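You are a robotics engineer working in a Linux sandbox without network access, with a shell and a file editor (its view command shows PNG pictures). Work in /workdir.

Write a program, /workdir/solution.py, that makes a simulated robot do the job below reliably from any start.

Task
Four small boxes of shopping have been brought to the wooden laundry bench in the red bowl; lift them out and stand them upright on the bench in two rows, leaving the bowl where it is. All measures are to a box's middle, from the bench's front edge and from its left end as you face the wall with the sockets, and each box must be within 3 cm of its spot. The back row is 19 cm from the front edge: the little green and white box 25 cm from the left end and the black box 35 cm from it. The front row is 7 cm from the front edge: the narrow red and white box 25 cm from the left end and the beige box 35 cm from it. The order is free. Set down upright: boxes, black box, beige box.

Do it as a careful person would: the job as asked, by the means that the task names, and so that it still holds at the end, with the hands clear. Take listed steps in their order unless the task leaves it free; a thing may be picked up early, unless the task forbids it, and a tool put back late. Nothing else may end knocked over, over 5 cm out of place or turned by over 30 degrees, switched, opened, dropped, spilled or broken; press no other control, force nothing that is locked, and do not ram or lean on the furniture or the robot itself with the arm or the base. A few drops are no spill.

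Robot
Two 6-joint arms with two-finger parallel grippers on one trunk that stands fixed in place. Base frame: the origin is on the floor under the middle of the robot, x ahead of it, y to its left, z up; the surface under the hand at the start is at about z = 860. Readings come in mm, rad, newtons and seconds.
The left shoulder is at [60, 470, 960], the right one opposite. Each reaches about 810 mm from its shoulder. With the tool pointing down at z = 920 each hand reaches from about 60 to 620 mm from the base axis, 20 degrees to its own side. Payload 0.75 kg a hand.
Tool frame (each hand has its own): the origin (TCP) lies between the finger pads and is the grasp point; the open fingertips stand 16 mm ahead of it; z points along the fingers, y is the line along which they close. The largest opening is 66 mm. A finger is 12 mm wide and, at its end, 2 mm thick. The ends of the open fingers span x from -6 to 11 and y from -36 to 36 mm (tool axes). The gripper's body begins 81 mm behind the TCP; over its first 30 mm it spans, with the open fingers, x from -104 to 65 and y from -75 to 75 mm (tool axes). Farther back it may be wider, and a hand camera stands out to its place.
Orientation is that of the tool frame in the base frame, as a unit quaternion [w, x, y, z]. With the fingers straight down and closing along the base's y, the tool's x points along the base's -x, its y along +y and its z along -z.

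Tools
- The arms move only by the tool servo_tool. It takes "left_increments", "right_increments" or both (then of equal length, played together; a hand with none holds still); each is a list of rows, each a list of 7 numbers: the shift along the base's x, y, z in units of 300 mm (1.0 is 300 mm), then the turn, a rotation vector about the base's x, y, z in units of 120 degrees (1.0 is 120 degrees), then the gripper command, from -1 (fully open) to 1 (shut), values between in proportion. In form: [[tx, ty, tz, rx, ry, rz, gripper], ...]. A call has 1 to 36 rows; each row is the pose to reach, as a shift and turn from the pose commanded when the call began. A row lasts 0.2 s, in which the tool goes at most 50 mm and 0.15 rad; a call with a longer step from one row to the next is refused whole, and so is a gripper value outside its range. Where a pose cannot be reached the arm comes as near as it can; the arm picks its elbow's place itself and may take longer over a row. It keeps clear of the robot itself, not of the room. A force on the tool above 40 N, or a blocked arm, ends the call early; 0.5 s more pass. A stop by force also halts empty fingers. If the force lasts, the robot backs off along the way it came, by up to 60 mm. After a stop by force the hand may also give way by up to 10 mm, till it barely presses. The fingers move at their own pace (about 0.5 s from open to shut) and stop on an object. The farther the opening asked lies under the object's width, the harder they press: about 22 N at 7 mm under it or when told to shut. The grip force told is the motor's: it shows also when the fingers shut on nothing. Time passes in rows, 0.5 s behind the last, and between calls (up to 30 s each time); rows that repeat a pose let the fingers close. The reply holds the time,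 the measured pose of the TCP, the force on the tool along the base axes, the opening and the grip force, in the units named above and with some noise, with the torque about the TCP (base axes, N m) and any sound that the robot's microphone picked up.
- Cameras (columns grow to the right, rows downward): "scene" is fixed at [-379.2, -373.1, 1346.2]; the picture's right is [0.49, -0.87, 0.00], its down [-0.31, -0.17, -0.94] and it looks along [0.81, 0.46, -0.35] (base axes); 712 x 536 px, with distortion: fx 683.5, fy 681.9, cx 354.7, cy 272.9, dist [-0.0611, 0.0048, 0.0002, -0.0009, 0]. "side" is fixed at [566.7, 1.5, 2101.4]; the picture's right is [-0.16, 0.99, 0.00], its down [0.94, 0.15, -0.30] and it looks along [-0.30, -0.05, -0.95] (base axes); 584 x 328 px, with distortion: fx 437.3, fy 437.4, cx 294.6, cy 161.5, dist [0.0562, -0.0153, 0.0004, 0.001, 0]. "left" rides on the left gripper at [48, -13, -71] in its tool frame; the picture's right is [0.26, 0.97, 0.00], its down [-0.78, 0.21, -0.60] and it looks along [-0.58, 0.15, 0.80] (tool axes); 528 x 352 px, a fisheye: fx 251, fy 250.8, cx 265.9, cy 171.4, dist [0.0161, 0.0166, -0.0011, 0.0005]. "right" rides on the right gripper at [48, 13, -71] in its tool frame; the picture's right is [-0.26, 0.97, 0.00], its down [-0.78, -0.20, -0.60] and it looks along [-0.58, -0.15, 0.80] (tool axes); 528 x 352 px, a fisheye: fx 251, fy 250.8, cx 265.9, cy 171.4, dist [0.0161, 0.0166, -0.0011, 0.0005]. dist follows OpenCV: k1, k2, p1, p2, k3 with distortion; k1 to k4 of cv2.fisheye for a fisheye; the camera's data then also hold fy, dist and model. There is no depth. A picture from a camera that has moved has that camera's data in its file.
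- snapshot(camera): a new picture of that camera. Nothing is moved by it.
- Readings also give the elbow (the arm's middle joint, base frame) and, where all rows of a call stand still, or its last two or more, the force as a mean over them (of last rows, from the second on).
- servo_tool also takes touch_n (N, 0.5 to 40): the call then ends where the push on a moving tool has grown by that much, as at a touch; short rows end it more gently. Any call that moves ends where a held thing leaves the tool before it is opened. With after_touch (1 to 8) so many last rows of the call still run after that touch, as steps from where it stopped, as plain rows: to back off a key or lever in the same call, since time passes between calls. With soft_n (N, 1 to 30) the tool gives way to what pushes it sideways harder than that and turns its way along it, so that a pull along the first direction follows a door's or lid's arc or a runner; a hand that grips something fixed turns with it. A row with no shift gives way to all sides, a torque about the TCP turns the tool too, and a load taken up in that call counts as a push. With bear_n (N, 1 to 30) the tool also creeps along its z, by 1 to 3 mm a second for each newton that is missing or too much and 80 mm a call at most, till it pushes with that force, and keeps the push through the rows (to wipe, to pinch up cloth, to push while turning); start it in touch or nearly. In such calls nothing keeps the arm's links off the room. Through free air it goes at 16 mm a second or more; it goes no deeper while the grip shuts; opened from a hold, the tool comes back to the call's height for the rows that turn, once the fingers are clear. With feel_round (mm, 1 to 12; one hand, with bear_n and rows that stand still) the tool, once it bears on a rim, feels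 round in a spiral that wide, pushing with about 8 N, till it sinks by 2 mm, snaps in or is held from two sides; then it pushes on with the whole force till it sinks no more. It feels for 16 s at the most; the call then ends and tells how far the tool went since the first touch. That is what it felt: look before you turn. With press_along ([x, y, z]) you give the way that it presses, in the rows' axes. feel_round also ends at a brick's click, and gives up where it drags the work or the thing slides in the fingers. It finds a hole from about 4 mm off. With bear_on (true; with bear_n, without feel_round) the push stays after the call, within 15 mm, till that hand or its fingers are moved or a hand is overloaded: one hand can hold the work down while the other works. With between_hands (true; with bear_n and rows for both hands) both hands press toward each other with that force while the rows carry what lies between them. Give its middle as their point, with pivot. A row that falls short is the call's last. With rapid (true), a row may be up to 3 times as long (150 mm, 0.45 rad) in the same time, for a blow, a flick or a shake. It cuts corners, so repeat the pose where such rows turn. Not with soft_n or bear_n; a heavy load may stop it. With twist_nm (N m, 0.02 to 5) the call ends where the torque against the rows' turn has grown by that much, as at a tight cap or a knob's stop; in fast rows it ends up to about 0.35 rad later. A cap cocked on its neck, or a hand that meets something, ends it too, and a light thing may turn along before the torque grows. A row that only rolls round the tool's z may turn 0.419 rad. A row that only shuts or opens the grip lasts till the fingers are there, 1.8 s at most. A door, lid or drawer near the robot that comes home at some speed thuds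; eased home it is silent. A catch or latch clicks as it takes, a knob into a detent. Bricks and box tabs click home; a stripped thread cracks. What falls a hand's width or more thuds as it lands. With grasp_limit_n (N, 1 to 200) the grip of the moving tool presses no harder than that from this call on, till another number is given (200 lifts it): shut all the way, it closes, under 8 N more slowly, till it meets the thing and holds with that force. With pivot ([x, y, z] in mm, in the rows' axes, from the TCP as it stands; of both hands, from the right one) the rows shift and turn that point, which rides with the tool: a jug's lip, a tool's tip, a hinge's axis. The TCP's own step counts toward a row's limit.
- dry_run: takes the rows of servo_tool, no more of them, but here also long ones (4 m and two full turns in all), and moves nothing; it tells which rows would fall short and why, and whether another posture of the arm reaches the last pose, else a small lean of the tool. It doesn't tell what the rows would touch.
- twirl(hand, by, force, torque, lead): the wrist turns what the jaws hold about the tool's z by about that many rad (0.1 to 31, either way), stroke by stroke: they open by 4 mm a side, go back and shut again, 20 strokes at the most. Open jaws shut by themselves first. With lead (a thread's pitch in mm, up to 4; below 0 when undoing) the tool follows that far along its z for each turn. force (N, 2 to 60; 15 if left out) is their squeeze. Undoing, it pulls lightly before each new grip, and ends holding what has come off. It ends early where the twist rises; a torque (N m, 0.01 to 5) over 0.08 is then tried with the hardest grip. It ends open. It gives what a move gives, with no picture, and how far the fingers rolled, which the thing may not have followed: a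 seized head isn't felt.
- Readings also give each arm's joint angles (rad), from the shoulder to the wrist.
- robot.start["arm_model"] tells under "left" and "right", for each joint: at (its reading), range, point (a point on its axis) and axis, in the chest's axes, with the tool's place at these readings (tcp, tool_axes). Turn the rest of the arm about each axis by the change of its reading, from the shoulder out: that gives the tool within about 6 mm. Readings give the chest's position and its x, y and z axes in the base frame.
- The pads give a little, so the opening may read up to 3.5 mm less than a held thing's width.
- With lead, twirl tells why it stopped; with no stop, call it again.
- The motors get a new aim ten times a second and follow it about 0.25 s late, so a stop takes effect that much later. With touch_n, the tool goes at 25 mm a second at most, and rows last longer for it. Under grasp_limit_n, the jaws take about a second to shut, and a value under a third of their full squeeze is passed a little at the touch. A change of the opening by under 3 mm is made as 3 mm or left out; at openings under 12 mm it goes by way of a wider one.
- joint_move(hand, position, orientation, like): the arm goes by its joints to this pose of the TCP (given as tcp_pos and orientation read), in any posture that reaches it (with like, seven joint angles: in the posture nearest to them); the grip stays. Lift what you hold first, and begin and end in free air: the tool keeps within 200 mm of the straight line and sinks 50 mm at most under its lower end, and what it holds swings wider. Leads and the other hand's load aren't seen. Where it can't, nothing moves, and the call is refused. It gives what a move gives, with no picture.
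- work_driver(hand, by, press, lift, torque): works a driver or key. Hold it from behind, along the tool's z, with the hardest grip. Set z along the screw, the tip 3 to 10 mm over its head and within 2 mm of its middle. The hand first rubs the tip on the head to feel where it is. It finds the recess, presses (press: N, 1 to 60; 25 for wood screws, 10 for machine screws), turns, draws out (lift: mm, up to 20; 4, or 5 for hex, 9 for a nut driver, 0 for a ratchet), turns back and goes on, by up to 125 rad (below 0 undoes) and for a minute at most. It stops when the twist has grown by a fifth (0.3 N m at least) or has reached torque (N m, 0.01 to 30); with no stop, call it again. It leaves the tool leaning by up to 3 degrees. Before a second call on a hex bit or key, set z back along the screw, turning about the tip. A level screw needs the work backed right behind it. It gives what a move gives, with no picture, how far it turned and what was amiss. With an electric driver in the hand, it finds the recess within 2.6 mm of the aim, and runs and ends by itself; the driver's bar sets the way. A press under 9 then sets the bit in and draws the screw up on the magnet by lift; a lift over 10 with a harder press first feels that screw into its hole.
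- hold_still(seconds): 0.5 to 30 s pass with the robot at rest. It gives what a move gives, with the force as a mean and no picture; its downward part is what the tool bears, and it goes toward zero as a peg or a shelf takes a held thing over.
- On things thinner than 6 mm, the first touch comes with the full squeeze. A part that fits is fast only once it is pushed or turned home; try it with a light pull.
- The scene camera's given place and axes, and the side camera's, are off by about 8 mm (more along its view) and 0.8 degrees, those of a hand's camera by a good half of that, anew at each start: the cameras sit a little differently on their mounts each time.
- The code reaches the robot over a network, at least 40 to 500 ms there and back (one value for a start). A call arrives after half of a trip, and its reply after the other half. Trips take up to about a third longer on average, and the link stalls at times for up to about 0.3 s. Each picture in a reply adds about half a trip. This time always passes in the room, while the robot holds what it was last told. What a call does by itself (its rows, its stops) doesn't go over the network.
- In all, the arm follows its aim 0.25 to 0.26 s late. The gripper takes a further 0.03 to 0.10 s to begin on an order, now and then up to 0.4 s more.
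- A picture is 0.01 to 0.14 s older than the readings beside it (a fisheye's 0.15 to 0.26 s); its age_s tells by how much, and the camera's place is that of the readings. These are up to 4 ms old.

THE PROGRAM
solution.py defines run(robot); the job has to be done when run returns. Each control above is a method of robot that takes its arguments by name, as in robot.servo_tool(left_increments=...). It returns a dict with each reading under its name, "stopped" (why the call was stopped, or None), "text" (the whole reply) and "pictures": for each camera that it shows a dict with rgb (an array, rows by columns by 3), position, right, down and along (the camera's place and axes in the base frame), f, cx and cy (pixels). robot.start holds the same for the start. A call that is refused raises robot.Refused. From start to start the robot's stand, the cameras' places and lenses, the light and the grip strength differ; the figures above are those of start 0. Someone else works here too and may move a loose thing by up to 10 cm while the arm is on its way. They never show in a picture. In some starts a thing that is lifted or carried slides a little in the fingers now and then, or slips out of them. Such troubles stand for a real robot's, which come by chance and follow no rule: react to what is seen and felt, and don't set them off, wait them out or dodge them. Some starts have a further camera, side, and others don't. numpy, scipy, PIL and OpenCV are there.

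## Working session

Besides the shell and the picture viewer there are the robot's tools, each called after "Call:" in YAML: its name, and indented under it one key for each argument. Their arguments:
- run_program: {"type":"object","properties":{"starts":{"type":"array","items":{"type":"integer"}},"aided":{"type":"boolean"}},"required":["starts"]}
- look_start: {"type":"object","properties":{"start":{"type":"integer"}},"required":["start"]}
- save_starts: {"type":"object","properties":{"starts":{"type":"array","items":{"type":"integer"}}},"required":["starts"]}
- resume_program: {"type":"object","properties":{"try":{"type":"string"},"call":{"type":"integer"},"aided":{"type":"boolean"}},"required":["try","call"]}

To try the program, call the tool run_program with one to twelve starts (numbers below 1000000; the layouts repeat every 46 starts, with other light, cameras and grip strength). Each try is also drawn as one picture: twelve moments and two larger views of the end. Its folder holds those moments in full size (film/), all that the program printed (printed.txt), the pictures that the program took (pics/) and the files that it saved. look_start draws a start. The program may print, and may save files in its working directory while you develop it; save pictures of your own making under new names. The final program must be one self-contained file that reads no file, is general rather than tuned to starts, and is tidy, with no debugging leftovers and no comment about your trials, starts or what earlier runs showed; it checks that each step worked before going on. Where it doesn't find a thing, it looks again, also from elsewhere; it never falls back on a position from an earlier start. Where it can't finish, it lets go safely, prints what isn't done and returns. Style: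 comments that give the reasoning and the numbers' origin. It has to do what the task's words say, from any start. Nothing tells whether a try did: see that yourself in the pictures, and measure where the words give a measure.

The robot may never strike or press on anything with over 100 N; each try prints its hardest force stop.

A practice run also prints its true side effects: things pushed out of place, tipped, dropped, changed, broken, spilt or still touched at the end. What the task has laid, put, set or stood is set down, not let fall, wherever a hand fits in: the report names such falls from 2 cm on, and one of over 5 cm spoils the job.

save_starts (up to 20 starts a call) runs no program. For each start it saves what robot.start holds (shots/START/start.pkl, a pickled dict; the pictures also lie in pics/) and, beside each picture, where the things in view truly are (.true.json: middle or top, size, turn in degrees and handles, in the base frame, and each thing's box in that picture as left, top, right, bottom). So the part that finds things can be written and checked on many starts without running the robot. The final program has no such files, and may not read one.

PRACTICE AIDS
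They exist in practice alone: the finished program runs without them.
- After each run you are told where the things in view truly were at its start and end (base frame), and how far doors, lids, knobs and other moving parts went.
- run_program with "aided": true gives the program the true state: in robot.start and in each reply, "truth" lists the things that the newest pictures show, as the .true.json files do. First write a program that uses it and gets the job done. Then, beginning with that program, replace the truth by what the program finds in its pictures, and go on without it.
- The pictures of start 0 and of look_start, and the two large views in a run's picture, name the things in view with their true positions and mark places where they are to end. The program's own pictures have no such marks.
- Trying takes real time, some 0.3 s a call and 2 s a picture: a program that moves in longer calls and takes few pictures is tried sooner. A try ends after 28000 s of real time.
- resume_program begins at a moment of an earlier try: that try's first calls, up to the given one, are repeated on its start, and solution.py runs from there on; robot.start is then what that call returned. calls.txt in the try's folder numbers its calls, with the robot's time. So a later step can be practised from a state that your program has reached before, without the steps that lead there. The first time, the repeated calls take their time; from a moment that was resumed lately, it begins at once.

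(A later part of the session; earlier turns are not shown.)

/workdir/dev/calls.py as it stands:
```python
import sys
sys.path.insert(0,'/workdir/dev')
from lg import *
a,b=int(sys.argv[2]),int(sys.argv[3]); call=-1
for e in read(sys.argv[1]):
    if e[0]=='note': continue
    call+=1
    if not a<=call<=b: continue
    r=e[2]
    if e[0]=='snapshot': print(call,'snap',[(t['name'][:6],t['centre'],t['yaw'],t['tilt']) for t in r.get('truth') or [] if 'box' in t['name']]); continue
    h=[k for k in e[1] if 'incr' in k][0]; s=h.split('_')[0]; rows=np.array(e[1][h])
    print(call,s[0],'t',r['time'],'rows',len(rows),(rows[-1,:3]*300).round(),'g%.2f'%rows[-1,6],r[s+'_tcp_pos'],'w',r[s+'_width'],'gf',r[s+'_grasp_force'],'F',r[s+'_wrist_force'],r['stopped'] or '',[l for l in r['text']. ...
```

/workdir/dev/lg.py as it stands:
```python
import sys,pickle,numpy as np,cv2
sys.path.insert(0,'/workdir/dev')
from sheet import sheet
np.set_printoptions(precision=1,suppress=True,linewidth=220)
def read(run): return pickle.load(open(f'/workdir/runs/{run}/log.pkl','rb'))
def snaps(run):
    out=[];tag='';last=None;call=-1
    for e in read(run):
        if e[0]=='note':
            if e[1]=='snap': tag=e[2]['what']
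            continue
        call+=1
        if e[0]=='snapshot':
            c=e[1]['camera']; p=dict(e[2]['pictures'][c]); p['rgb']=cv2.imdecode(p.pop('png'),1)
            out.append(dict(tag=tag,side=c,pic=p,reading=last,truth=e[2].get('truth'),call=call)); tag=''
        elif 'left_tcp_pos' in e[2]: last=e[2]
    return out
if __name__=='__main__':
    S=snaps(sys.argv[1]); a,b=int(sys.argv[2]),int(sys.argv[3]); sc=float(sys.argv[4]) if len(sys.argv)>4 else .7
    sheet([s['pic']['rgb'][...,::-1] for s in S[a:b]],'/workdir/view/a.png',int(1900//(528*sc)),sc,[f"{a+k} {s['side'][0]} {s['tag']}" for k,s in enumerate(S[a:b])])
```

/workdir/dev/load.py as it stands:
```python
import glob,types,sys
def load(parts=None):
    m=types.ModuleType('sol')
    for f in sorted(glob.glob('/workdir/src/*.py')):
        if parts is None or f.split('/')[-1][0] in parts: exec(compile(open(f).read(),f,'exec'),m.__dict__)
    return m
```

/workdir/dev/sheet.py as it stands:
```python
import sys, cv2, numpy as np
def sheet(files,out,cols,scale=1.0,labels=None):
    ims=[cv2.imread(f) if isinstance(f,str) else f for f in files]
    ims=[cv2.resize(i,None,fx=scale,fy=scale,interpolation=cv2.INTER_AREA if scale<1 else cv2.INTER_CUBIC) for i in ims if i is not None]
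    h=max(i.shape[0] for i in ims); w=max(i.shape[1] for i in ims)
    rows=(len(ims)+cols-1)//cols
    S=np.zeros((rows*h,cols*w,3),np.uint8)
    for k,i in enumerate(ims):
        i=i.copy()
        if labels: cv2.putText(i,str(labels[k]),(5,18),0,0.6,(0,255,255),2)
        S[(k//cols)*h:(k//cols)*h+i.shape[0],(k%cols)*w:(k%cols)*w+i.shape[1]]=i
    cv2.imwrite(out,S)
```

```bash
cd /workdir; cat src/g_motion.py src/h_job.py
```

```text
# ---------------------------------------------------------------- moving

GRIP_N = 12              # holds these light boxes with a wide margin, and dents no carton


class Stopped(Exception):
    """A step did not go as it should; the argument says how."""


class Blocked(Stopped):
    """The robot stopped a move for the force that it read."""


class Arm(Hand):
    """Moves one arm; its methods take true poses of the tool."""

    def __init__(self, robot, side):
        super().__init__(side, robot.start)
        self.robot, self.reading = robot, robot.start
        self.command = self.measured()
        self.opening = OPEN

    def measured(self):
        return read_tool(self.reading, self.side)

    def tool(self):
        return self.true(self.measured())

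    def width(self):
        return self.reading[self.side + "_width"]

    def view(self):
        data = self.robot.snapshot(camera=self.side)["pictures"][self.side]
        return View(self, data, self.width())

    def play(self, commands, step, rest=2):
        """Send the commands, at most step mm to a row, and rest there so many rows."""
        # The straighter the arm, the larger the force that its friction and haste read as.
        slack = self.linkage.reach - np.linalg.norm(self.linkage.stretch(np.array(commands)), axis=1)
        rows = between([self.command, *commands], min(step, 15 + slack.min() / 4), 0.12)[1:]
        rows = np.concatenate([rows, np.repeat(rows[-1:], rest, axis=0)])
        for part in np.array_split(rows, len(rows) // 36 + 1):
            # The servo's units are 300 mm and 120 degrees; its gripper runs from 1 (shut) to -1.
            twists = twist_to(part, self.command) / np.repeat([300, np.radians(120)], 3)
            increments = np.c_[twists, np.full(len(part), 1 - 2 * self.opening / OPEN)]
            self.reading = self.robot.servo_tool(
                **{self.side + "_increments": increments.tolist()}, grasp_limit_n=GRIP_N)
            self.command = part[-1]
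            if self.reading["stopped"] or "out of reach" in self.reading["text"]:
                # After either, the robot counts the next rows from where the tool has got to.
                self.command = self.measured()
                if "left the tool" in (self.reading["stopped"] or ""):
                    raise Stopped(f"a box slipped out of the {self.side} hand")
                if self.reading["stopped"]:
                    raise Blocked(f"the {self.side} arm was {self.reading['stopped']}")
                return

    def follow(self, path, step=20):
        """Go along a path; the lead that the command has over the soft arm fades out."""
        for tries_left in (2, 1, 0):
            lead = twist_to(self.command, self.measured())
            fading = np.maximum(1 - np.arange(1, len(path) + 1)[:, None] / min(len(path), 5), 0)
            reads = displaced(np.array([self.read(tool) for tool in path]), fading * lead)
            try:
                return self.play(self.linkage.leant_in(reads, spare=5), step)
            except Blocked:
                # Friction alone can read as the 40 N that stop a move: try the rest slowly.
                if not tries_left:
                    raise
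                path, step = path[np.argmin(apart(path, self.tool(), 100)):], 7

    def step_to(self, tool):
        """Make a short move from where the tool is read, which makes up for sag and friction."""
        miss = twist_to(self.read(tool), self.measured())
        command = displaced(self.command, miss)
        # Sag and friction take up to 25 mm and 4 degrees; a longer lead would press on something.
        lead = twist_to(command, self.read(tool))
        for part, most in ((lead[:3], 32), (lead[3:], 0.11)):
            part *= min(1, most / np.linalg.norm(part))
        self.play([self.linkage.leant_in(displaced(self.read(tool), lead), spare=5)], 10)

    def grip(self, opening):
        """Open or shut the fingers; under a force limit they take about a second."""
        self.opening = opening
        self.play([self.command], 10, rest=6)

    def travel(self, tool):
        """Take the empty hand up to the travelling height, across, and down to the pose."""
        for _ in range(2):
            here = self.tool()
            ends = [raised(end, max(TRAVEL_Z - end[2, 3], 0)) for end in (here, tool)]
            path = self.linkage.leant_in(between([here, *ends, tool], 30, 0.11))
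            if not self.linkage.reaches(path[1:]).all():
                # The short way round would take the wrist past a stop: go by its middle.
                middle = (ends[0][:3, 3] + ends[1][:3, 3]) / 2
                dx, dy, _ = middle - self.linkage.shoulder
                ends.insert(1, pose(middle, hand_axes(np.arctan2(dy, dx), 0.2)))
                path = self.linkage.leant_in(between([here, *ends, tool], 30, 0.11))
            self.follow(path[1:], 40)
            if apart(self.tool(), tool) < 30:
                return
        raise Stopped(f"the {self.side} hand did not get to where it was sent")

    def withdraw(self, distance):
        """Draw the open hand back along its fingers."""
        here = self.tool()
        self.follow(self.linkage.leant_in(between([here, backed(here, distance)]))[1:])


def viewpoint(target, distance, yaw, slant):
    """The tool's pose from which its camera sees target at this slant from the vertical."""
    # The camera rides at (48, -71) in the tool's x and z.  A sight line 18 degrees off the
    # fingers' direction passes midway between their tips and the picture's upper edge.
    off = np.radians(18)
    axes = hand_axes(np.radians(yaw), np.radians(slant) - off)
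    sight = np.array([-np.sin(off), 0, np.cos(off)])
    return pose(np.asarray(target) - axes @ (np.array([48, 0, -71]) + distance * sight), axes)


# ---------------------------------------------------------------- doing the job

ON_SPOT = 13.0           # of the 30 mm allowed, the rest is left for errors of measurement
NEAR = 52.0              # backed off this far, the fingertips are still clear of a box's top


class Job:
    def __init__(self, robot):
        self.world = World()
        self.left, self.right = self.arms = [Arm(robot, side) for side in ("left", "right")]
        self.belief = Belief(self.world, self.arms)

    # ---- looking

    def look(self, arm, searching=()):
        return self.belief.take_in(arm.view(), searching)

    def look_at(self, arm, target, distance, yaw, searching=()):
        """Look at a place from as steeply above as the arm manages; returns what is seen."""
        for slant in (4, 12, 20, 30, 40):
            tool = viewpoint(target, distance, yaw, slant)
            if arm.linkage.reaches(tool[None])[0] and self.has_room(arm, tool):
                self.make_way_for(arm)
                arm.travel(tool)
                return self.look(arm, searching)
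        return []

    def has_room(self, arm, tool):
        if self.world.bowl.wanted() or self.world.bench.wanted():
            # The way down is known to be free only over the bare end of the bench.
            return tool[2, 3] > RIM_Z + 40 or arm is self.left
        return arm.linkage.room(self.world, tool[None], arm.opening)[0] > AMPLE_ROOM

    def make_way_for(self, arm):
        """The other hand waits high up before its own shoulder, clear of the work."""
        other = self.left if arm is self.right else self.right
        x, y, _ = other.linkage.shoulder
        rest = pose((x + 250, 0.9 * y, TRAVEL_Z + 40), hand_axes(0, 0.1))
        if apart(other.tool(), rest) > 50:
            other.travel(rest)

    def find_bench(self):
        bench = self.world.bench
        for y, yaw in itertools.product((260, 380, 140, 500), (0, -50)):
            if bench not in self.look_at(self.left, (290, y, BENCH_Z), 340, yaw, [bench]):
                continue
            # From other heights and sides a tilt of the hand can be told from a shift.
            inside = carry(bench.frame, np.array([[75.0, -75, 0]]))[0]
            if sum(bench in self.look_at(self.left, inside, distance, turned)
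                   for distance, turned in ((200, -75), (200, 30), (320, -40))) >= 2:
                return
            bench.frame = None
        raise Stopped("the bench's corner was not found")

    def find_bowl(self):
        bowl = self.world.bowl
        for y, yaw in itertools.product((-200, -340, -60), (0, 50)):
            if bowl not in self.look_at(self.right, (350, y, RIM_Z - 50), 290, yaw, [bowl]):
                continue
            middle = bowl.frame[:3, 3] + [0, 0, 100]
            if sum(bowl in self.look_at(self.right, middle, distance, turned, self.world.boxes)
                   for distance, turned in ((280, 0), (250, 50), (250, 90))) >= 2:
                return
            for thing in (bowl, *self.world.boxes):
                thing.frame = None
        raise Stopped("the bowl was not found")

    def find_boxes(self):
        """Look for the boxes that are wanted: where they last were, then everywhere."""
        boxes = self.world.boxes
        last = [box.frame[:3, 3] for box in self.world.known_boxes() if box.doubted]
        rows = carry(self.world.bench.frame, grid([130], (-300, -420, -150), [60]))
        for places in (last, [self.world.bowl.frame[:3, 3] + [0, 0, 80], *rows]):
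            for yaw, place in itertools.product((20, 80, -30), places):
                if any(box.wanted() for box in boxes):
                    arm, sense = (self.left, -1) if place[1] > 0 else (self.right, 1)
                    self.look_at(arm, place, 270, sense * yaw, boxes)
            for box in boxes:
                if box.doubted:
                    box.frame = None

    # ---- handling

    def on_spot(self, box):
        return not box.wanted() and apart(box.frame, self.world.spots(box)[0]) < ON_SPOT

    def check_way(self, arm, box, transfer, must_see):
        """Look on the way to a box, and stop if it or what is round it has been moved."""
        if box not in self.look(arm) and must_see:
            box.doubted = True
        for thing in self.world.things:
            if thing.doubted and thing.frame is not None:
                raise Stopped(f"{thing} is not where it was")
        if whole_room(self.world, box, box.frame, transfer) < LEAST_ROOM - 3:
            raise Stopped(f"there is too little room at {box}")

    def reach_for(self, arm, box, transfer):
        """Bring the open fingers round the box, looking again at each stage."""
        arm.opening = transfer.opening
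        arm.travel(way_out(arm.linkage, box.frame @ transfer.grip)[-1])
        self.check_way(arm, box, transfer, must_see=False)
        hover = arm.linkage.leant_in(backed(box.frame @ transfer.grip, BACK_OFF))
        arm.follow(between([arm.tool(), hover])[1:])
        self.check_way(arm, box, transfer, must_see=True)
        for distance in (64, NEAR):
            arm.step_to(backed(box.frame @ transfer.grip, distance))
        for _ in range(5):
            self.check_way(arm, box, transfer, must_see=True)
            aim = backed(box.frame @ transfer.grip, NEAR)
            miss = twist_to(arm.tool(), aim).reshape(2, 3) @ aim[:3, :3]
            # The narrowest play is 8 mm a side; a twist about the fingers uses it up too.
            if abs(miss[0, 1]) + 15 * abs(miss[1, 2]) < 3.5 and abs(miss[0, 0]) < 7:
                break
            arm.step_to(aim)
        else:
            raise Stopped(f"the fingers did not line up with {box}")
        for distance in (36, 18, 0):
            arm.step_to(backed(box.frame @ transfer.grip, distance))
        self.look(arm)
        if box.doubted or apart(arm.tool(), box.frame @ transfer.grip) > 12:
            raise Stopped(f"the fingers did not get round {box}")

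    def pinch(self, arm, box):
        """Shut the fingers on the box; returns its frame in the tool's."""
        held = inverse(arm.tool()) @ box.frame
        box.doubted = True           # till it is seen to stand again
        arm.grip(0)
        # The pads centre the box between them and square it to their faces.
        axis = np.argmax(np.abs(held[1, :3]))
        normal = held[:3, axis] * np.sign(held[1, axis])
        held = pose(axes=turn(np.cross(normal, [0, 1, 0]))) @ held
        held[1, 3] = 0
        self.check_hold(arm, box, held)
        return held

    def check_hold(self, arm, box, held):
        # The pads give a little, so the opening reads up to 3.5 mm under the box's width.
        if not -6 < arm.width() - np.abs(held[1, :3]) @ box.size < 4:
            raise Stopped(f"{box} is not in the fingers")

    def look_at_load(self, arm, box, held):
        """The box's frame in the tool's, as it is now: it may have slid or swung."""
        self.check_hold(arm, box, held)
        return seen_in_hand(arm.view().picture, arm.mount, box, held, -arm.tool()[2, :3])

    def carry_to(self, arm, box, held, place):
        """Lift the box and take it to just over the place; returns how it is held, and the place."""
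        for leg in range(5):
            path, _ = way_across(self.world, arm.linkage, box, inverse(held), arm.tool() @ held, place)
            if path is None:
                raise Blocked(f"there is no way on with {box}")
            # The first leg ends at the top of the lift, the others 28 mm over the place.
            heights = (path @ held)[:, 2, 3]
            high = np.flatnonzero(heights > min(heights.max() - 3, place[2, 3] + 28))
            arm.follow(path[1:(high[-1] if leg else np.argmax(heights > heights.max() - 3)) + 1])
            before, held = held, self.look_at_load(arm, box, held)
            if apart(held, before, 70) > 16:
                start = arm.tool() @ held
                place = plan_landing(self.world, arm.linkage, box, inverse(held), start, place)
            elif leg:
                break
        return held, place

    def set_down(self, arm, box, held, place):
        """Stand the held box at the place, let go and draw back."""
        # The last step goes a little too deep, so that the box is not let fall.
        for height in (22, 12, 4, -3, -3, -3):
            with contextlib.suppress(Blocked):       # by the bench, or by friction alone
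                arm.step_to(raised(place, height) @ inverse(held))
            frame = arm.tool() @ held
            if height < 0 and frame[2, 3] - place[2, 3] < 5:
                break
        self.check_hold(arm, box, held)
        arm.grip(min(OPEN, arm.width() + 28))
        yaw = np.arctan2(frame[1, 0] - frame[0, 1], frame[0, 0] + frame[1, 1])
        standing = pose([*frame[:2, 3], self.world.ground(frame) + box.size[2] / 2], yawed(yaw))
        self.belief.put(box, standing, arm, arm.measured())
        arm.withdraw(BACK_OFF)
        box.doubted = box not in self.look(arm)

    def move(self, box, transfer):
        arm = self.left if transfer.linkage is self.left.linkage else self.right
        # The bench's place gets surer with every look, and the box's goal goes with it.
        goal = inverse(self.world.bench.frame) @ transfer.place
        self.make_way_for(arm)
        try:
            self.reach_for(arm, box, transfer)
            held = self.pinch(arm, box)
            try:
                held, place = self.carry_to(arm, box, held, self.world.bench.frame @ goal)
            except Blocked as reason:
                print(f"Putting {box} back: {reason}.")
                held, place = self.carry_to(arm, box, self.look_at_load(arm, box, held), box.frame)
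            self.set_down(arm, box, held, place)
        except Stopped as reason:
            print(f"Trying again: {reason}.")
            if arm.opening == 0:
                # What has slipped out lies somewhere under the hand.
                box.frame = raised(pose(arm.tool()[:3, 3]), box.frame[2, 3] - arm.tool()[2, 3])
            arm.grip(transfer.opening)
            if self.world.room(arm.tool()[None, :3, 3])[0] < 45:
                arm.withdraw(BACK_OFF)

    def check_rows(self):
        """See each box, together with the bench's edges, from two sides or more."""
        middle = carry(self.world.bench.frame, np.array([[130.0, -290, 70]]))[0]
        seen = []
        for yaw in (-90, -30, 20):
            if not set(self.world.boxes) <= set(seen) or yaw < 0:
                seen += self.look_at(self.left, middle, 280, yaw)
        for box in self.world.boxes:
            box.doubted |= box not in seen

    def work(self):
        self.find_bench()
        linkages = [arm.linkage for arm in self.arms]
        # Four boxes take up to eight transfers; twice as many again allow for mishaps.
        for _ in range(24):
            if self.world.bowl.wanted():
                self.find_bowl()
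            self.find_boxes()
            if all(self.on_spot(box) for box in self.world.boxes):
                self.check_rows()
                if all(self.on_spot(box) for box in self.world.boxes):
                    return
                continue
            for box in self.world.known_boxes():
                transfer = None if self.on_spot(box) else plan(self.world, linkages, box)
                if transfer:
                    self.move(box, transfer)
                    break
            else:
                raise Stopped("what is left was not found, or has no safe grip")
        raise Stopped("too many tries")


def run(robot):
    job = Job(robot)
    try:
        job.work()
    except (Stopped, robot.Refused) as reason:
        left_over = [box.name for box in job.world.boxes if not job.on_spot(box)]
        print(f"Not done ({reason}); boxes not on their spots: {', '.join(left_over)}.")
    else:
        print("All four boxes stand on their spots.")
```

```bash
cd /workdir; ls runs; ls runs/009_start42; cat runs/009_start42/printed.txt | head -40; cat dev/logger.py; python3 dev/show.py 009_start42 txHL | head -80
```

```text
003_start0
004_start1
005_start1
005_start2
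005_start3
006_start30
007_start30
008_start31
008_start32
008_start33
008_start34
008_start35
008_start36
009_start37
009_start38
009_start39
009_start40
009_start41
009_start42
009_start43
009_start44
calls.txt
film
film.png
log.pkl
pics
printed.txt
solution.py
Trying again: a box slipped out of the right hand.
Not done (what is left was not found, or has no safe grip); boxes not on their spots: red, beige.


# ---- development logging
import pickle as _pickle, traceback as _tb, sys as _sys
_LOG=[]
def NOTE(tag,**k): _LOG.append(('note',tag,k))
def _slim(r):
    r=dict(r); r['pictures']={c:{**{k:v for k,v in p.items() if k!='rgb'},'png':cv2.imencode('.png',p['rgb'])[1]} for c,p in r.get('pictures',{}).items()}
    return r
class _Rec:
    def __init__(s,robot): s._r=robot; s.start=robot.start; s.Refused=robot.Refused; _LOG.append(('start',{},_slim(robot.start)))
    def __getattr__(s,n):
        f=getattr(s._r,n)
        def g(**k):
            r=f(**k); _LOG.append((n,k,_slim(r))); return r
        return g
_SIGHT=[]
def _wrap(cls,name,before=None,after=None):
    f=getattr(cls,name)
    def g(*a,**k):
        who=_sys._getframe(1).f_code.co_name
        if before: before(who,*a,**k)
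        r=f(*a,**k)
        if after: after(who,r,*a,**k)
        return r
    setattr(cls,name,g)
def _stack():
    f=_sys._getframe(2); o=[]
    while f:
        if f.f_code.co_name not in('g','<genexpr>','look','_stack'): o.append(f.f_code.co_name)
        if f.f_code.co_name in('move','work'): break
        f=f.f_back
    return '<'.join(o[:2])
_wrap(Sighting,'__init__',after=lambda who,r,s,*a:_SIGHT.append((s.thing.name,int(s.fit.points),float(s.fit.quality),float(s.likeness),float(np.linalg.norm(s.fit.deviations)),who in('search','<listcomp>'),bool(s.good()))))
def _looked(who,r,job,arm,*a):
    NOTE('look',where=_stack(),side=arm.side,seen=[t.name for t in r],sight=list(_SIGHT),frames={t.name:t.frame for t in job.world.things},doubted=[t.name for t in job.world.things if t.doubted and t.frame is not None],tool=arm.tool(),mount=arm.mount,camera=arm.true(arm.looked_from)@arm.mount,errors=arm.errors.copy()); _SIGHT.clear()
_wrap(Job,'look',after=_looked)
_wrap(Arm,'step_to',after=lambda who,r,arm,T:NOTE('step',where=who,side=arm.side,miss=twist_to(arm.tool(),T),local=(twist_to(arm.tool(),T).reshape(2,3)@T[:3,:3]).ravel(),lead=twist_to(arm.command,arm.measured())))
_wrap(Job,'move',before=lambda who,job,box,tr:NOTE('transfer',box=box.name,side=tr.linkage.side,room=whole_room(job.world,box,box.frame,tr),take=box.frame@tr.grip,put=tr.place@tr.grip))
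_wrap(Job,'look_at_load',after=lambda who,r,job,arm,box,held,*a:NOTE('hand',box=box.name,side=arm.side,before=held,after=r,tool=arm.tool(),mount=arm.mount,width=arm.width()))
_wrap(Stopped,'__init__',after=lambda who,r,s,*a:NOTE('stopped',why=str(a),where=who))
_run=run
def run(robot):
    try: _run(_Rec(robot))
    except Exception: print(_tb.format_exc())
    finally: _pickle.dump(_LOG,open('log.pkl','wb'))
[18] t=43 black right room 15 [ 408. -197.  952.] y-90 l-15 -> [391.  27. 948.] y-90 l-15
[41] t=91 red right room 22 [ 317. -111.  963.] y91 l30 -> [273. 127. 959.] y90 l30
   !! call 58 stopped in row 10 (right hand): the held thing left the tool; the commanded pose is now th 
   !! call 58 ['heard: thud']
   ** [58] ('a box slipped out of the right hand',)
  #20 l look_at<find_boxes: bench[202. 378.] black[ 2. -0.]  ['red']
  #21 l look_at<find_boxes: bench[203. 379.] black[ 2. -1.] beige[ 2. -1.]  ['red']
  #22 l look_at<find_boxes: bench[203. 379.] black[ 2. -1.]  ['red']
  #23 r look_at<find_boxes: bowl[ 361. -200.] green[ 1. -1.] beige[ 1. -1.]  
  #24 l look_at<find_boxes: bench[203. 379.] black[ 2. -0.] beige[ 2. -1.]  
  #25 r look_at<find_boxes: bowl[ 361. -200.] bench[203. 379.] black[ 2. -0.] green[ 1. -1.] beige[ 1. -1.]  
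  #26 l look_at<find_boxes: bench[202. 379.]  
  #27 r look_at<find_boxes: bowl[ 360. -200.] bench[202. 379.] black[ 1. -0.] green[ 1. -1.] beige[ 1. -1.]  
  #28 l look_at<find_boxes: bowl[ 360. -200.] black[ 2. -0.] beige[ 1. -1.]  
  #29 r look_at<find_boxes: bowl[ 360. -200.] bench[203. 379.] black[ 2. -0.] green[ 1. -1.]  
  #30 l look_at<find_boxes: bench[203. 380.] black[ 2. -0.] beige[ 1. -1.]  
  #31 r look_at<find_boxes: bowl[ 360. -200.] green[ 1. -1.] beige[ 1. -0.]  
  #32 l look_at<find_boxes: bench[203. 380.] black[ 2. -1.] green[ 2. -1.]  
  #33 l look_at<find_boxes: bench[203. 379.] black[ 2. -1.]  
[99] t=299 green right room 22 [ 406. -111.  922.] y89 l20 -> [248.  74. 918.] y75 l20
  #41 r look_at<find_boxes: bowl[ 360. -200.] green[ 1. -1.] beige[ 1. -1.]  
  #42 l look_at<find_boxes: bench[203. 380.] black[ 2. -1.] red[ -51. -381.] green[ 1. -1.] beige[ 1. -1.]  
[129] t=385 green left room 22 [248.  75. 909.] y-105 l15 -> [393. 130. 909.] y-90 l15
   ** [152] ('what is left was not found, or has no safe grip',)
end t=442 calls 152 pictures 50
```

```bash
cd /workdir; ls dev; cat dev/show.py; cat dev/replay.py; cat dev/sub.py
```

```text
aided1.py
benchbias.py
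benchfit.py
build.sh
calls.py
cam.py
colours.pkl
colours.py
dist.py
edgeview.py
errfit.py
faces.py
fingerfit.py
forces.py
handtest.py
kin.py
lg.py
load.py
logger.py
mounts.pkl
ordertest.py
overlay.py
plandiag.py
plantest.py
replay.py
replay0.py
sheet.py
show.py
showlog.py
sidecol.py
slides.py
sub.py
tips.py
topview.py
tri.py
true_005_start1.pkl
true_005_start2.pkl
true_005_start3.pkl
truecam.py
import sys
sys.path.insert(0,'/workdir/dev')
from load import *
from lg import *
S=load('abcde')
NAMES={'black':'black dye box','red':'laces box','green':'floss box','beige':'plasters box'}
def desc(T):
    y=T[:3,1]; yaw=np.degrees(np.arctan2(-y[0],y[1])); lean=np.degrees(np.arcsin(np.clip(-T[2,0],-1,1)))
    return f'{T[:3,3].round()} y{yaw:.0f} l{lean:.0f}'
K=np.array([1,1,1,57.3,57.3,57.3])
def lines(run):
    truth={};snap=-1;call=-1;t=0
    for e in read(run):
        if e[0]!='note':
            call+=1; t=e[2].get('time',t)
            if e[0]=='snapshot': snap+=1
            fresh={x['name']:x for x in e[2].get('truth') or []}; truth.update(fresh)
            if e[2].get('stopped') or 'out of reach' in e[2].get('text',''): yield 'x',f"   !! call {call} {(e[2].get('stopped') or 'out of reach')[:90]} "
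            if 'heard' in e[2].get('text','') or 'sound' in e[2].get('text',''): yield 'x',f"   !! call {call} "+str([l for l in e[2]['text'].split('\n') if 'sound' in l or 'heard' in l])
            continue
        k=e[2]
        if e[1]=='look':
            o=''
            for n in k['seen']:
                f=k['frames'][n]
                if f is None: continue
                o+=f" {n}{(f[:2,3]-truth[NAMES[n]]['centre'][:2]).round()}" if n in NAMES and NAMES[n] in truth else f" {n}{f[:2,3].round()}"
            bad=' '.join(f"{'S' if x[5] else '?'}{x[0]}:{x[1]},q{x[2]:.2f},l{x[3]:.1f},d{x[4]:.0f}" for x in k['sight'] if (not x[6] and x[1]>20 and not x[5]) or (x[5] and x[6] and 'find' not in k['where']))
            yield 'L' if k.get('doubted') or 'find_boxes' in k['where'] else 'l',f"  #{snap} {k['side'][0]} {k['where']}:{o} {bad} {k.get('doubted') or ''}"
        if e[1]=='step': yield 's',f"      step {k['where']} miss {(k['local']*K).round(1)} dz {k['miss'][2]:.1f} lead {(k['lead']*K).round()}"
        if e[1]=='transfer': yield 't',f"[{call}] t={t:.0f} {k['box']} {k['side']} room {k['room']:.0f} {desc(k['take'])} -> {desc(k['put'])}"
        if e[1]=='hand':
            tr=truth.get(NAMES[k['box']]) if NAMES[k['box']] in fresh else None; f=k['tool']@k['after']
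            yield 'H' if S.apart(k['after'],k['before'],70)>7 or (tr and (np.linalg.norm(f[:3,3]-tr['centre'])>10 or tr['tilt']>10)) else 'h',f"  #{snap} hand w{k['width']} change {(S.twist_to(k['after'],k['before'])*K).round(1)} tilt {np.degrees(np.arccos(min(1,abs(f[2,2])))):.0f}"+(f" err {(f[:3,3]-tr['centre']).round()} truetilt {tr['tilt']}" if tr else '')
        if e[1]=='stopped': yield 'x',f"   ** [{call}] {k['why']}"
    yield 'x',f'end t={t:.0f} calls {call} pictures {snap+1}'
def pics(run,ids,scale=.9,out='a'):
    L=read(run); ims=[];snap=-1; w=S.World(); 
    for i,e in enumerate(L):
        if e[0]=='snapshot':
            snap+=1
            if snap not in ids: continue
            p=dict(list(e[2]['pictures'].values())[0]); p['rgb']=cv2.imdecode(p['png'],1); P=S.Picture(p)
            im=(255*(p['rgb'][...,::-1]/255.)**.7).astype(np.uint8).copy()
            n=L[i+1] if i+1<len(L) else ('',)
            def draw(o,F,c):
                for x in P.trace(F,o)[0][o.facing(F)>.1]: cv2.circle(im,(int(x[0]*16),int(x[1]*16)),16,c,-1,cv2.LINE_AA,4)
            if n[0]=='note' and n[1]=='look':
                k=n[2]
                for t in w.things:
                    f=k['frames'][t.name]
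                    if f is not None: draw(t.outline((S.inverse(f)@k['camera'])[:3,3]),S.inverse(k['camera'])@f,(0,255,0) if t.name in k['seen'] else (255,0,255))
            if n[0]=='note' and n[1]=='hand': k=n[2]; draw(S.Box(k['box']).edges,S.inverse(k['mount'])@k['after'],(0,255,255))
            ims.append((im,snap))
    sheet([i for i,k in ims],f'/workdir/view/{out}.png',int(1910//(528*scale)),scale,[k for i,k in ims])
if __name__=='__main__':
    if sys.argv[2]=='p':
        ids=[]
        for a in sys.argv[3].split(','): ids+=list(range(int(a.split('-')[0]),int(a.split('-')[-1])+1))
        pics(sys.argv[1],ids,float(sys.argv[4]) if len(sys.argv)>4 else .9)
    else:
        for kind,l in lines(sys.argv[1]):
            if kind in sys.argv[2] or kind.lower() in sys.argv[2]: print(l)
import sys,time
sys.path.insert(0,'/workdir/dev')
from load import *
from lg import *
S=load('abcdef')
NAMES={'black':'black dye box','red':'laces box','green':'floss box','beige':'plasters box'}
verbose='-v' in sys.argv
SI=[]
f0=S.Sighting.__init__
def f1(s,*a):
    f0(s,*a); SI.append((s,sys._getframe(1).f_code.co_name=='search'))
S.Sighting.__init__=f1
ALL=[]
for run in [a for a in sys.argv[1:] if a[0]!='-']:
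    L=read(run); st=dict(L[0][2]); st['pictures']={c:{**p,'rgb':cv2.imdecode(p['png'],1)} for c,p in st['pictures'].items()}
    w=S.World(); H={s:S.Hand(s,st) for s in('left','right')}; B=S.Belief(w,list(H.values())); T={t.name:t for t in w.things}
    last=st; snap=-1; truth={}; errs=[]; carried=None
    for i,e in enumerate(L[:-1]):
        if e[0]=='servo_tool': last=e[2]
        if e[0]!='note': truth.update({x['name']:x for x in e[2].get('truth') or []})
        if e[0]=='snapshot': snap+=1
        if e[:2]==('note','hand'): carried=T[e[2]['box']]; carried.frame=None
        if e[0]=='snapshot' and L[i+1][:2]==('note','look'):
            k=L[i+1][2]; p=dict(list(e[2]['pictures'].values())[0]); p['rgb']=cv2.imdecode(p['png'],1)
            h=H[k['side']]; v=S.View(h,p,last[k['side']+'_width'])
            if 'set_down' in k['where'] and carried is not None and k['frames'][carried.name] is not None: B.put(carried,k['frames'][carried.name],h,v.read); carried=None
            wanted=[w.bench] if w.bench.frame is None else [w.bowl] if w.bowl.frame is None and 'find_bowl' in k['where'] else [b for b in w.boxes if b.frame is None] if w.bowl.frame is not None and 'find_bo' in k['where'] else []
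            SI.clear(); before={t.name:t.frame for t in w.things}; seen=B.take_in(v,wanted); o=''
            for t in seen:
                if t.name in NAMES and NAMES[t.name] in truth:
                    d=t.frame[:2,3]-truth[NAMES[t.name]]['centre'][:2]; errs.append(d)
                    if np.linalg.norm(d)>12: o+=f' WRONG {t.name}{d.round()}'
                if before[t.name] is not None and S.apart(before[t.name],t.frame)>12: o+=f' JUMP {t.name} {(t.frame-before[t.name])[:3,3].round()}'
            lost=[n for n in k['seen'] if T[n] not in seen and n in NAMES]
            for s,srch in SI:
                d=None
                if s.thing.name in NAMES and NAMES[s.thing.name] in truth: d=np.linalg.norm((v.camera()@s.fit.frame)[:3,3]-truth[NAMES[s.thing.name]]['centre'])
                ALL.append((s.thing.name,srch,s.fit.points,s.fit.quality,s.likeness,np.linalg.norm(s.fit.deviations),d,run,snap))
                if not srch and (s.amiss() or s.thing.name in lost and verbose): o+=f' ?{s.thing.name}:{s.fit.points:.0f},q{s.fit.quality:.2f},l{s.likeness:.1f},d{np.linalg.norm(s.fit.deviations):.0f}'
            if wanted and verbose or wanted and [t for t in wanted if t not in seen and t.name in k['seen']]: o+=f' wanted {[t.name for t in wanted]} got {[t.name for t in seen]}'
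            if o: print(f'  #{snap} {k["side"][0]} {k["where"]}',o)
    errs=np.array(errs); d=[0,100,50][int(run.split('start')[1])%3]
    print(run,'sightings',len(errs),'mean',errs.mean(0) if len(errs) else '','sd',errs.std(0) if len(errs) else '','bench',w.bench.frame[:2,3]-[0,d],'bowl',w.bowl.frame[:2,3]-[0,d])
pickle.dump(ALL,open(f'/tmp/all_{sys.argv[-1]}.pkl','wb'))
def sub(path,*pairs):
    p='/workdir/src/'+path; s=open(p).read()
    for a,b in pairs:
        if isinstance(a,tuple):
            i=s.index(a[0]); j=s.index(a[1],i) if a[1] else len(s); s=s[:i]+b+s[j:]
        else:
            assert s.count(a)==1,(path,a,s.count(a)); s=s.replace(a,b)
    open(p,'w').write(s)
```

```bash
cd /workdir; python3 dev/show.py 009_start42 p 17-24 0.9; cat dev/load.py dev/lg.py dev/slides.py; python3 dev/calls.py 009_start42 52 60
```

```text
import glob,types,sys
def load(parts=None):
    m=types.ModuleType('sol')
    for f in sorted(glob.glob('/workdir/src/*.py')):
        if parts is None or f.split('/')[-1][0] in parts: exec(compile(open(f).read(),f,'exec'),m.__dict__)
    return m
import sys,pickle,numpy as np,cv2
sys.path.insert(0,'/workdir/dev')
from sheet import sheet
np.set_printoptions(precision=1,suppress=True,linewidth=220)
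def read(run): return pickle.load(open(f'/workdir/runs/{run}/log.pkl','rb'))
def snaps(run):
    out=[];tag='';last=None;call=-1
    for e in read(run):
        if e[0]=='note':
            if e[1]=='snap': tag=e[2]['what']
            continue
        call+=1
        if e[0]=='snapshot':
            c=e[1]['camera']; p=dict(e[2]['pictures'][c]); p['rgb']=cv2.imdecode(p.pop('png'),1)
            out.append(dict(tag=tag,side=c,pic=p,reading=last,truth=e[2].get('truth'),call=call)); tag=''
        elif 'left_tcp_pos' in e[2]: last=e[2]
    return out
if __name__=='__main__':
    S=snaps(sys.argv[1]); a,b=int(sys.argv[2]),int(sys.argv[3]); sc=float(sys.argv[4]) if len(sys.argv)>4 else .7
    sheet([s['pic']['rgb'][...,::-1] for s in S[a:b]],'/workdir/view/a.png',int(1900//(528*sc)),sc,[f"{a+k} {s['side'][0]} {s['tag']}" for k,s in enumerate(S[a:b])])
import sys
sys.path.insert(0,'/workdir/dev')
from load import *
from lg import *
S=load('a')
NAMES={'black':'black dye box','red':'laces box','green':'floss box','beige':'plasters box'}
for run in sys.argv[1:]:
    L=read(run); n=0
    for i,e in enumerate(L):
        if e[:2]==('note','transfer'): tr=e[2]; n+=1
        if e[0]=='servo_tool':
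            last=e[2]
            if 'left the tool' in (last['stopped'] or ''): print(run,n,tr['box'],tr['side'],'OUT; tool z',last[tr['side']+'_tcp_pos'],'take z',tr['take'][2,3].round())
        if e[:2]==('note','hand') and S.apart(e[2]['after'],e[2]['before'])>6:
            t={x['name']:x for x in L[i-1][2].get('truth') or []}.get(NAMES[tr['box']])
            print(run,n,tr['box'],tr['side'],'slide %.0f'%S.apart(e[2]['after'],e[2]['before']),'bottom over bench',t and t['centre'][2]-860-S.SIZES[tr['box']][2]/2,'take z',tr['take'][2,3].round())
52 r t 113.1 rows 4 [  0.   9. -16.] g-1.00 [318.4, -112.2, 964.8] w 66.0 gf 0.0 F [1.0, -1.1, 5.3]  ["right joints allow a turn about the tool's z of: [4.014, -1.92]"]
53 snap [('laces ', [315.0, -110.0, 924.0], -90.0, 0), ('floss ', [405.0, -110.0, 899.0], -90.0, 0), ('black ', [389.0, 27.0, 910.0], -91.0, 0), ('plaste', [315.0, -200.0, 914.0], -90.0, 0)]
54 r t 117.0 rows 7 [0. 0. 0.] g1.00 [317.2, -111.1, 963.7] w 49.2 gf 10.3 F [-0.4, -0.6, 4.3]  ["right joints allow a turn about the tool's z of: [4.014, -1.92]"]
55 r t 121.5 rows 19 [ -1.  -1. 198.] g1.00 [317.0, -111.6, 1155.6] w 49.2 gf 9.9 F [-10.5, -10.4, -12.5]  ["right joints allow a turn about the tool's z of: [3.84, -2.269]"]
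56 snap [('laces ', [315.0, -111.0, 1113.0], -89.0, 2), ('floss ', [405.0, -110.0, 899.0], -90.0, 0), ('black ', [389.0, 27.0, 910.0], -91.0, 0), ('plaste', [315.0, -200.0, 914.0], -90.0, 0)]
57 r t 126.4 rows 19 [-39. 212.   2.] g1.00 [279.1, 99.6, 1153.5] w 49.2 gf 9.7 F [-9.7, -23.3, -14.2]  ["right joints allow a turn about the tool's z of: [3.491, -2.618]"]
58 r t 129.3 rows 18 [  -5.   23. -161.] g1.00 [273.9, 125.1, 1071.0] w 34.3 gf 0.1 F [9.2, 20.8, 8.0] stopped in row 10 (right hand): the held thing left the tool; the commanded pose is now the measured one ["right joints allow a turn about the tool's z of: [3.491, -2.618]", 'heard: thud', 'stopped in row 10 (right hand): the held thing left the tool; the commanded pose is now the measured one']
59 r t 131.6 rows 7 [0. 0. 0.] g-1.00 [273.9, 124.4, 1073.4] w 66.0 gf 0.2 F [-3.6, -9.6, -7.6]  ["right joints allow a turn about the tool's z of: [3.491, -2.618]"]
60 r t 136.5 rows 21 [  19. -289.   21.] g-1.00 [293.7, -161.2, 1103.5] w 66.0 gf 0.0 F [8.4, 11.6, 5.4]  ["right joints allow a turn about the tool's z of: [2.793, -3.142]"]
```

View /workdir/view/a.png

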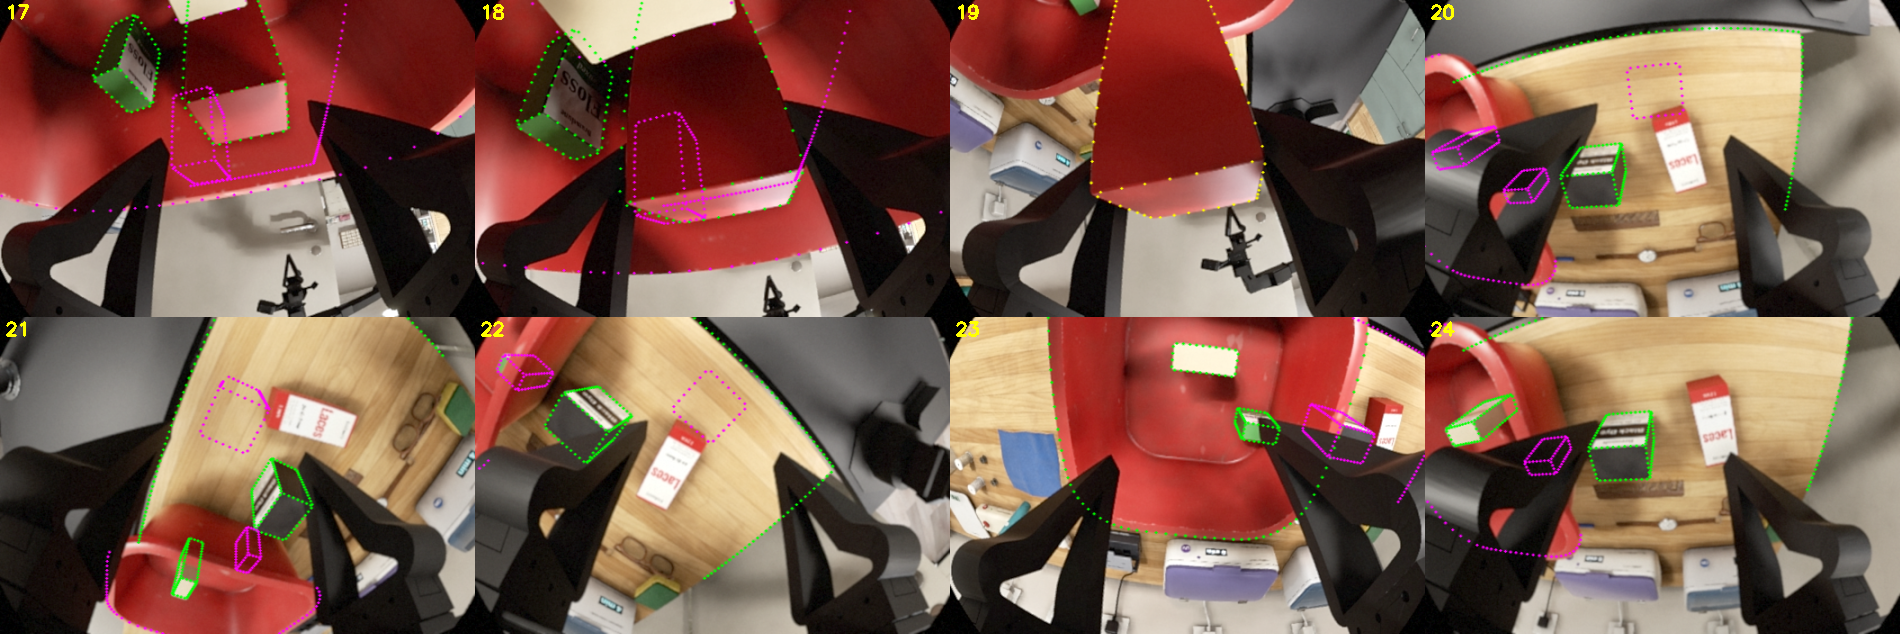

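View /workdir/runs/009_start42/film.png

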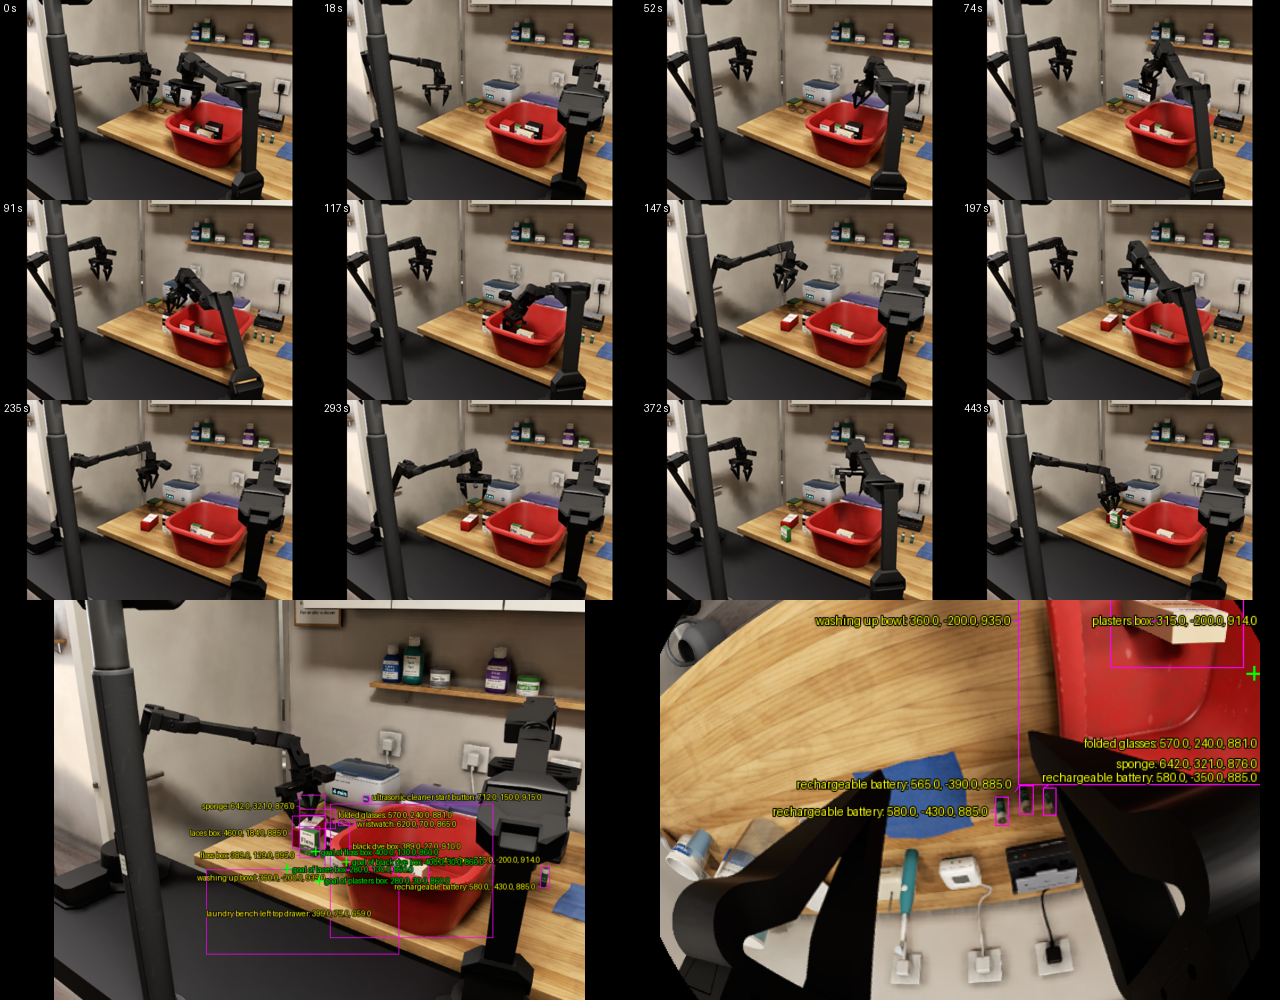

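```bash
cd /workdir; python3 dev/slides.py 006_start30 008_start3{1,2,3,4,5,6} 009_start{37,38,39,40,41,42,43,44}; for r in 37 38 39 40 41 43 44; do echo == $r; python3 dev/show.py 009_start$r tx | cut -c1-150; done
```

```text
006_start30 1 black right OUT; tool z [401.5, -253.3, 1012.5] take z 952.0
006_start30 2 black right OUT; tool z [402.4, -253.4, 1029.7] take z 952.0
006_start30 4 black right slide 7 bottom over bench 173.0 take z 952.0
008_start31 1 black right OUT; tool z [405.7, -148.8, 1057.9] take z 952.0
008_start31 7 green left slide 11 bottom over bench 7.0 take z 900.0
008_start31 10 beige left slide 9 bottom over bench 23.0 take z 930.0
008_start33 1 black right slide 6 bottom over bench 196.0 take z 952.0
008_start34 3 red right OUT; tool z [319.5, -62.6, 1043.4] take z 972.0
009_start37 2 black left slide 47 bottom over bench 0.0 take z 930.0
009_start37 2 black left OUT; tool z [394.7, 81.3, 987.5] take z 930.0
009_start37 3 red right slide 11 bottom over bench 183.0 take z 954.0
009_start37 4 red left slide 9 bottom over bench 28.0 take z 950.0
009_start40 2 black left slide 29 bottom over bench 3.0 take z 930.0
009_start40 7 green left slide 22 bottom over bench 151.0 take z 909.0
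009_start40 7 green left slide 6 bottom over bench 22.0 take z 909.0
009_start42 2 red right OUT; tool z [273.9, 125.1, 1071.0] take z 963.0
009_start43 2 black left slide 6 bottom over bench 32.0 take z 930.0
009_start43 4 red left slide 29 bottom over bench 4.0 take z 950.0
== 37
[18] t=43 black right room 20 [ 405. -148.  952.] y90 l25 -> [250. 123. 948.] y74 l25
[42] t=98 black left room 22 [249. 126. 930.] y-105 l15 -> [395.  79. 930.] y-90 l15
   !! call 63 stopped in row 4 (left hand): the held thing left the tool; the commanded pose is now the  
   ** [63] ('a box slipped out of the left hand',)
[67] t=154 red right room 21 [318. -59. 954.] y90 l25 -> [248. 111. 950.] y60 l25
[91] t=231 red left room 22 [248. 111. 950.] y-121 l15 -> [274. 180. 950.] y-90 l15
[116] t=278 green right room 13 [407. -60. 922.] y90 l15 -> [249.  96. 918.] y75 l15
[141] t=332 green left room 21 [247.  97. 918.] y74 l-5 -> [394. 180. 918.] y90 l-5
[166] t=387 beige right room 14 [ 317. -150.  952.] y-91 l-15 -> [275.  80. 948.] y-90 l-15
end t=459 calls 198 pictures 60
== 38
[18] t=43 black right room 22 [ 410. -205.  952.] y90 l15 -> [251.  75. 948.] y90 l15
[42] t=105 black left room 22 [253.  77. 930.] y-90 l15 -> [396.  30. 930.] y-90 l15
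[67] t=150 red right room 22 [ 323. -115.  972.] y89 l35 -> [279. 130. 968.] y90 l35
[93] t=200 green right room 17 [ 411. -114.  922.] y90 l10 -> [253.  44. 918.] y75 l10
[117] t=246 green left room 22 [250.  44. 918.] y75 l-0 -> [398. 129. 918.] y90 l-0
[142] t=298 beige right room 21 [ 321. -203.  952.] y-91 l-5 -> [278.  29. 948.] y-90 l-5
end t=366 calls 174 pictures 52
== 39
[18] t=45 black right room 20 [ 402. -143.  952.] y91 l25 -> [247. 122. 948.] y75 l25
[42] t=102 black left room 22 [248. 123. 930.] y-105 l15 -> [392.  82. 930.] y-90 l15
[67] t=152 red right room 22 [313. -58. 972.] y90 l35 -> [244. 141. 968.] y90 l35
[92] t=232 red left room 22 [242. 141. 950.] y-180 l15 -> [269. 181. 950.] y-90 l15
[119] t=290 green right room 16 [402. -58. 922.] y90 l20 -> [244. 111. 918.] y75 l20
[144] t=344 green left room 22 [243. 112. 909.] y75 l5 -> [389. 181. 909.] y-90 l5
[170] t=406 beige right room 14 [ 313. -149.  952.] y-90 l-15 -> [269.  80. 948.] y-90 l-15
end t=483 calls 201 pictures 60
== 40
[18] t=40 black right room 22 [ 408. -198.  952.] y90 l15 -> [251.  64. 948.] y90 l15
[42] t=100 black left room 22 [251.  61. 930.] y-90 l15 -> [394.  34. 930.] y-90 l15
[67] t=151 red right room 22 [ 321. -109.  954.] y90 l20 -> [252.  80. 950.] y105 l20
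[92] t=229 red left room 22 [250.  81. 950.] y-165 l15 -> [276. 135. 950.] y-90 l15
[119] t=283 green right room 17 [ 410. -108.  922.] y90 l10 -> [252.  65. 918.] y90 l10
[144] t=335 green left room 22 [250.  64. 909.] y89 l5 -> [397. 134. 909.] y-90 l5
   ** [157] ('the fingers did not get round the green box',)
[159] t=369 green left room 22 [251.  64. 909.] y89 l5 -> [398. 133. 909.] y-90 l5
[183] t=417 beige right room 20 [ 320. -197.  952.] y-90 l-5 -> [278.  33. 948.] y-90 l-5
end t=482 calls 214 pictures 64
== 41
[18] t=50 black right room 20 [ 402. -151.  952.] y90 l25 -> [246. 124. 948.] y75 l25
[42] t=111 black left room 22 [249. 125. 930.] y-106 l15 -> [390.  79. 930.] y-90 l15
[67] t=164 red right room 22 [313. -63. 954.] y90 l25 -> [244. 109. 950.] y60 l25
[91] t=245 red left room 22 [242. 110. 950.] y-30 l15 -> [269. 179. 950.] y-90 l15
[118] t=302 green right room 17 [401. -63. 922.] y89 l10 -> [244.  93. 918.] y75 l10
[143] t=360 green left room 21 [244.  92. 918.] y74 l-5 -> [390. 176. 918.] y90 l-5
[168] t=417 beige right room 17 [ 312. -153.  952.] y-90 l-10 -> [269.  77. 948.] y-90 l-10
end t=489 calls 198 pictures 60
== 43
[18] t=48 black right room 21 [ 400. -144.  952.] y91 l20 -> [243. 105. 948.] y60 l20
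[42] t=104 black left room 22 [243. 106. 930.] y-120 l15 -> [388.  80. 930.] y-90 l15
[67] t=154 red right room 21 [312. -57. 954.] y91 l25 -> [244. 112. 950.] y60 l25
[91] t=230 red left room 22 [242. 113. 950.] y-120 l15 -> [268. 182. 950.] y-90 l15
[116] t=284 green right room 17 [401. -57. 922.] y90 l10 -> [244.  97. 918.] y75 l10
[141] t=340 green left room 21 [243.  98. 918.] y75 l-5 -> [388. 182. 918.] y90 l-5
[166] t=393 beige right room 14 [ 312. -147.  952.] y-90 l-15 -> [270.  82. 948.] y-90 l-15
end t=469 calls 197 pictures 59
== 44
[18] t=46 black right room 22 [ 406. -196.  952.] y90 l15 -> [253.  73. 948.] y90 l15
[42] t=104 black left room 22 [254.  69. 930.] y-90 l15 -> [388.  29. 930.] y-91 l15
[67] t=152 red right room 22 [ 315. -112.  954.] y90 l20 -> [246.  74. 950.] y120 l20
[92] t=232 red left room 22 [243.  72. 950.] y-150 l15 -> [271. 129. 950.] y-90 l15
   ** [98] ('the red box is not where it was',)
[101] t=263 red left room 22 [244.  71. 950.] y-60 l15 -> [271. 128. 950.] y-90 l15
[124] t=299 green right room 17 [ 404. -113.  922.] y90 l10 -> [246.  43. 918.] y75 l10
[149] t=350 green left room 21 [244.  43. 918.] y75 l-5 -> [391. 127. 918.] y90 l-5
[174] t=405 beige right room 21 [ 313. -202.  952.] y-91 l-5 -> [271.  28. 948.] y-90 l-5
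end t=476 calls 205 pictures 62
```

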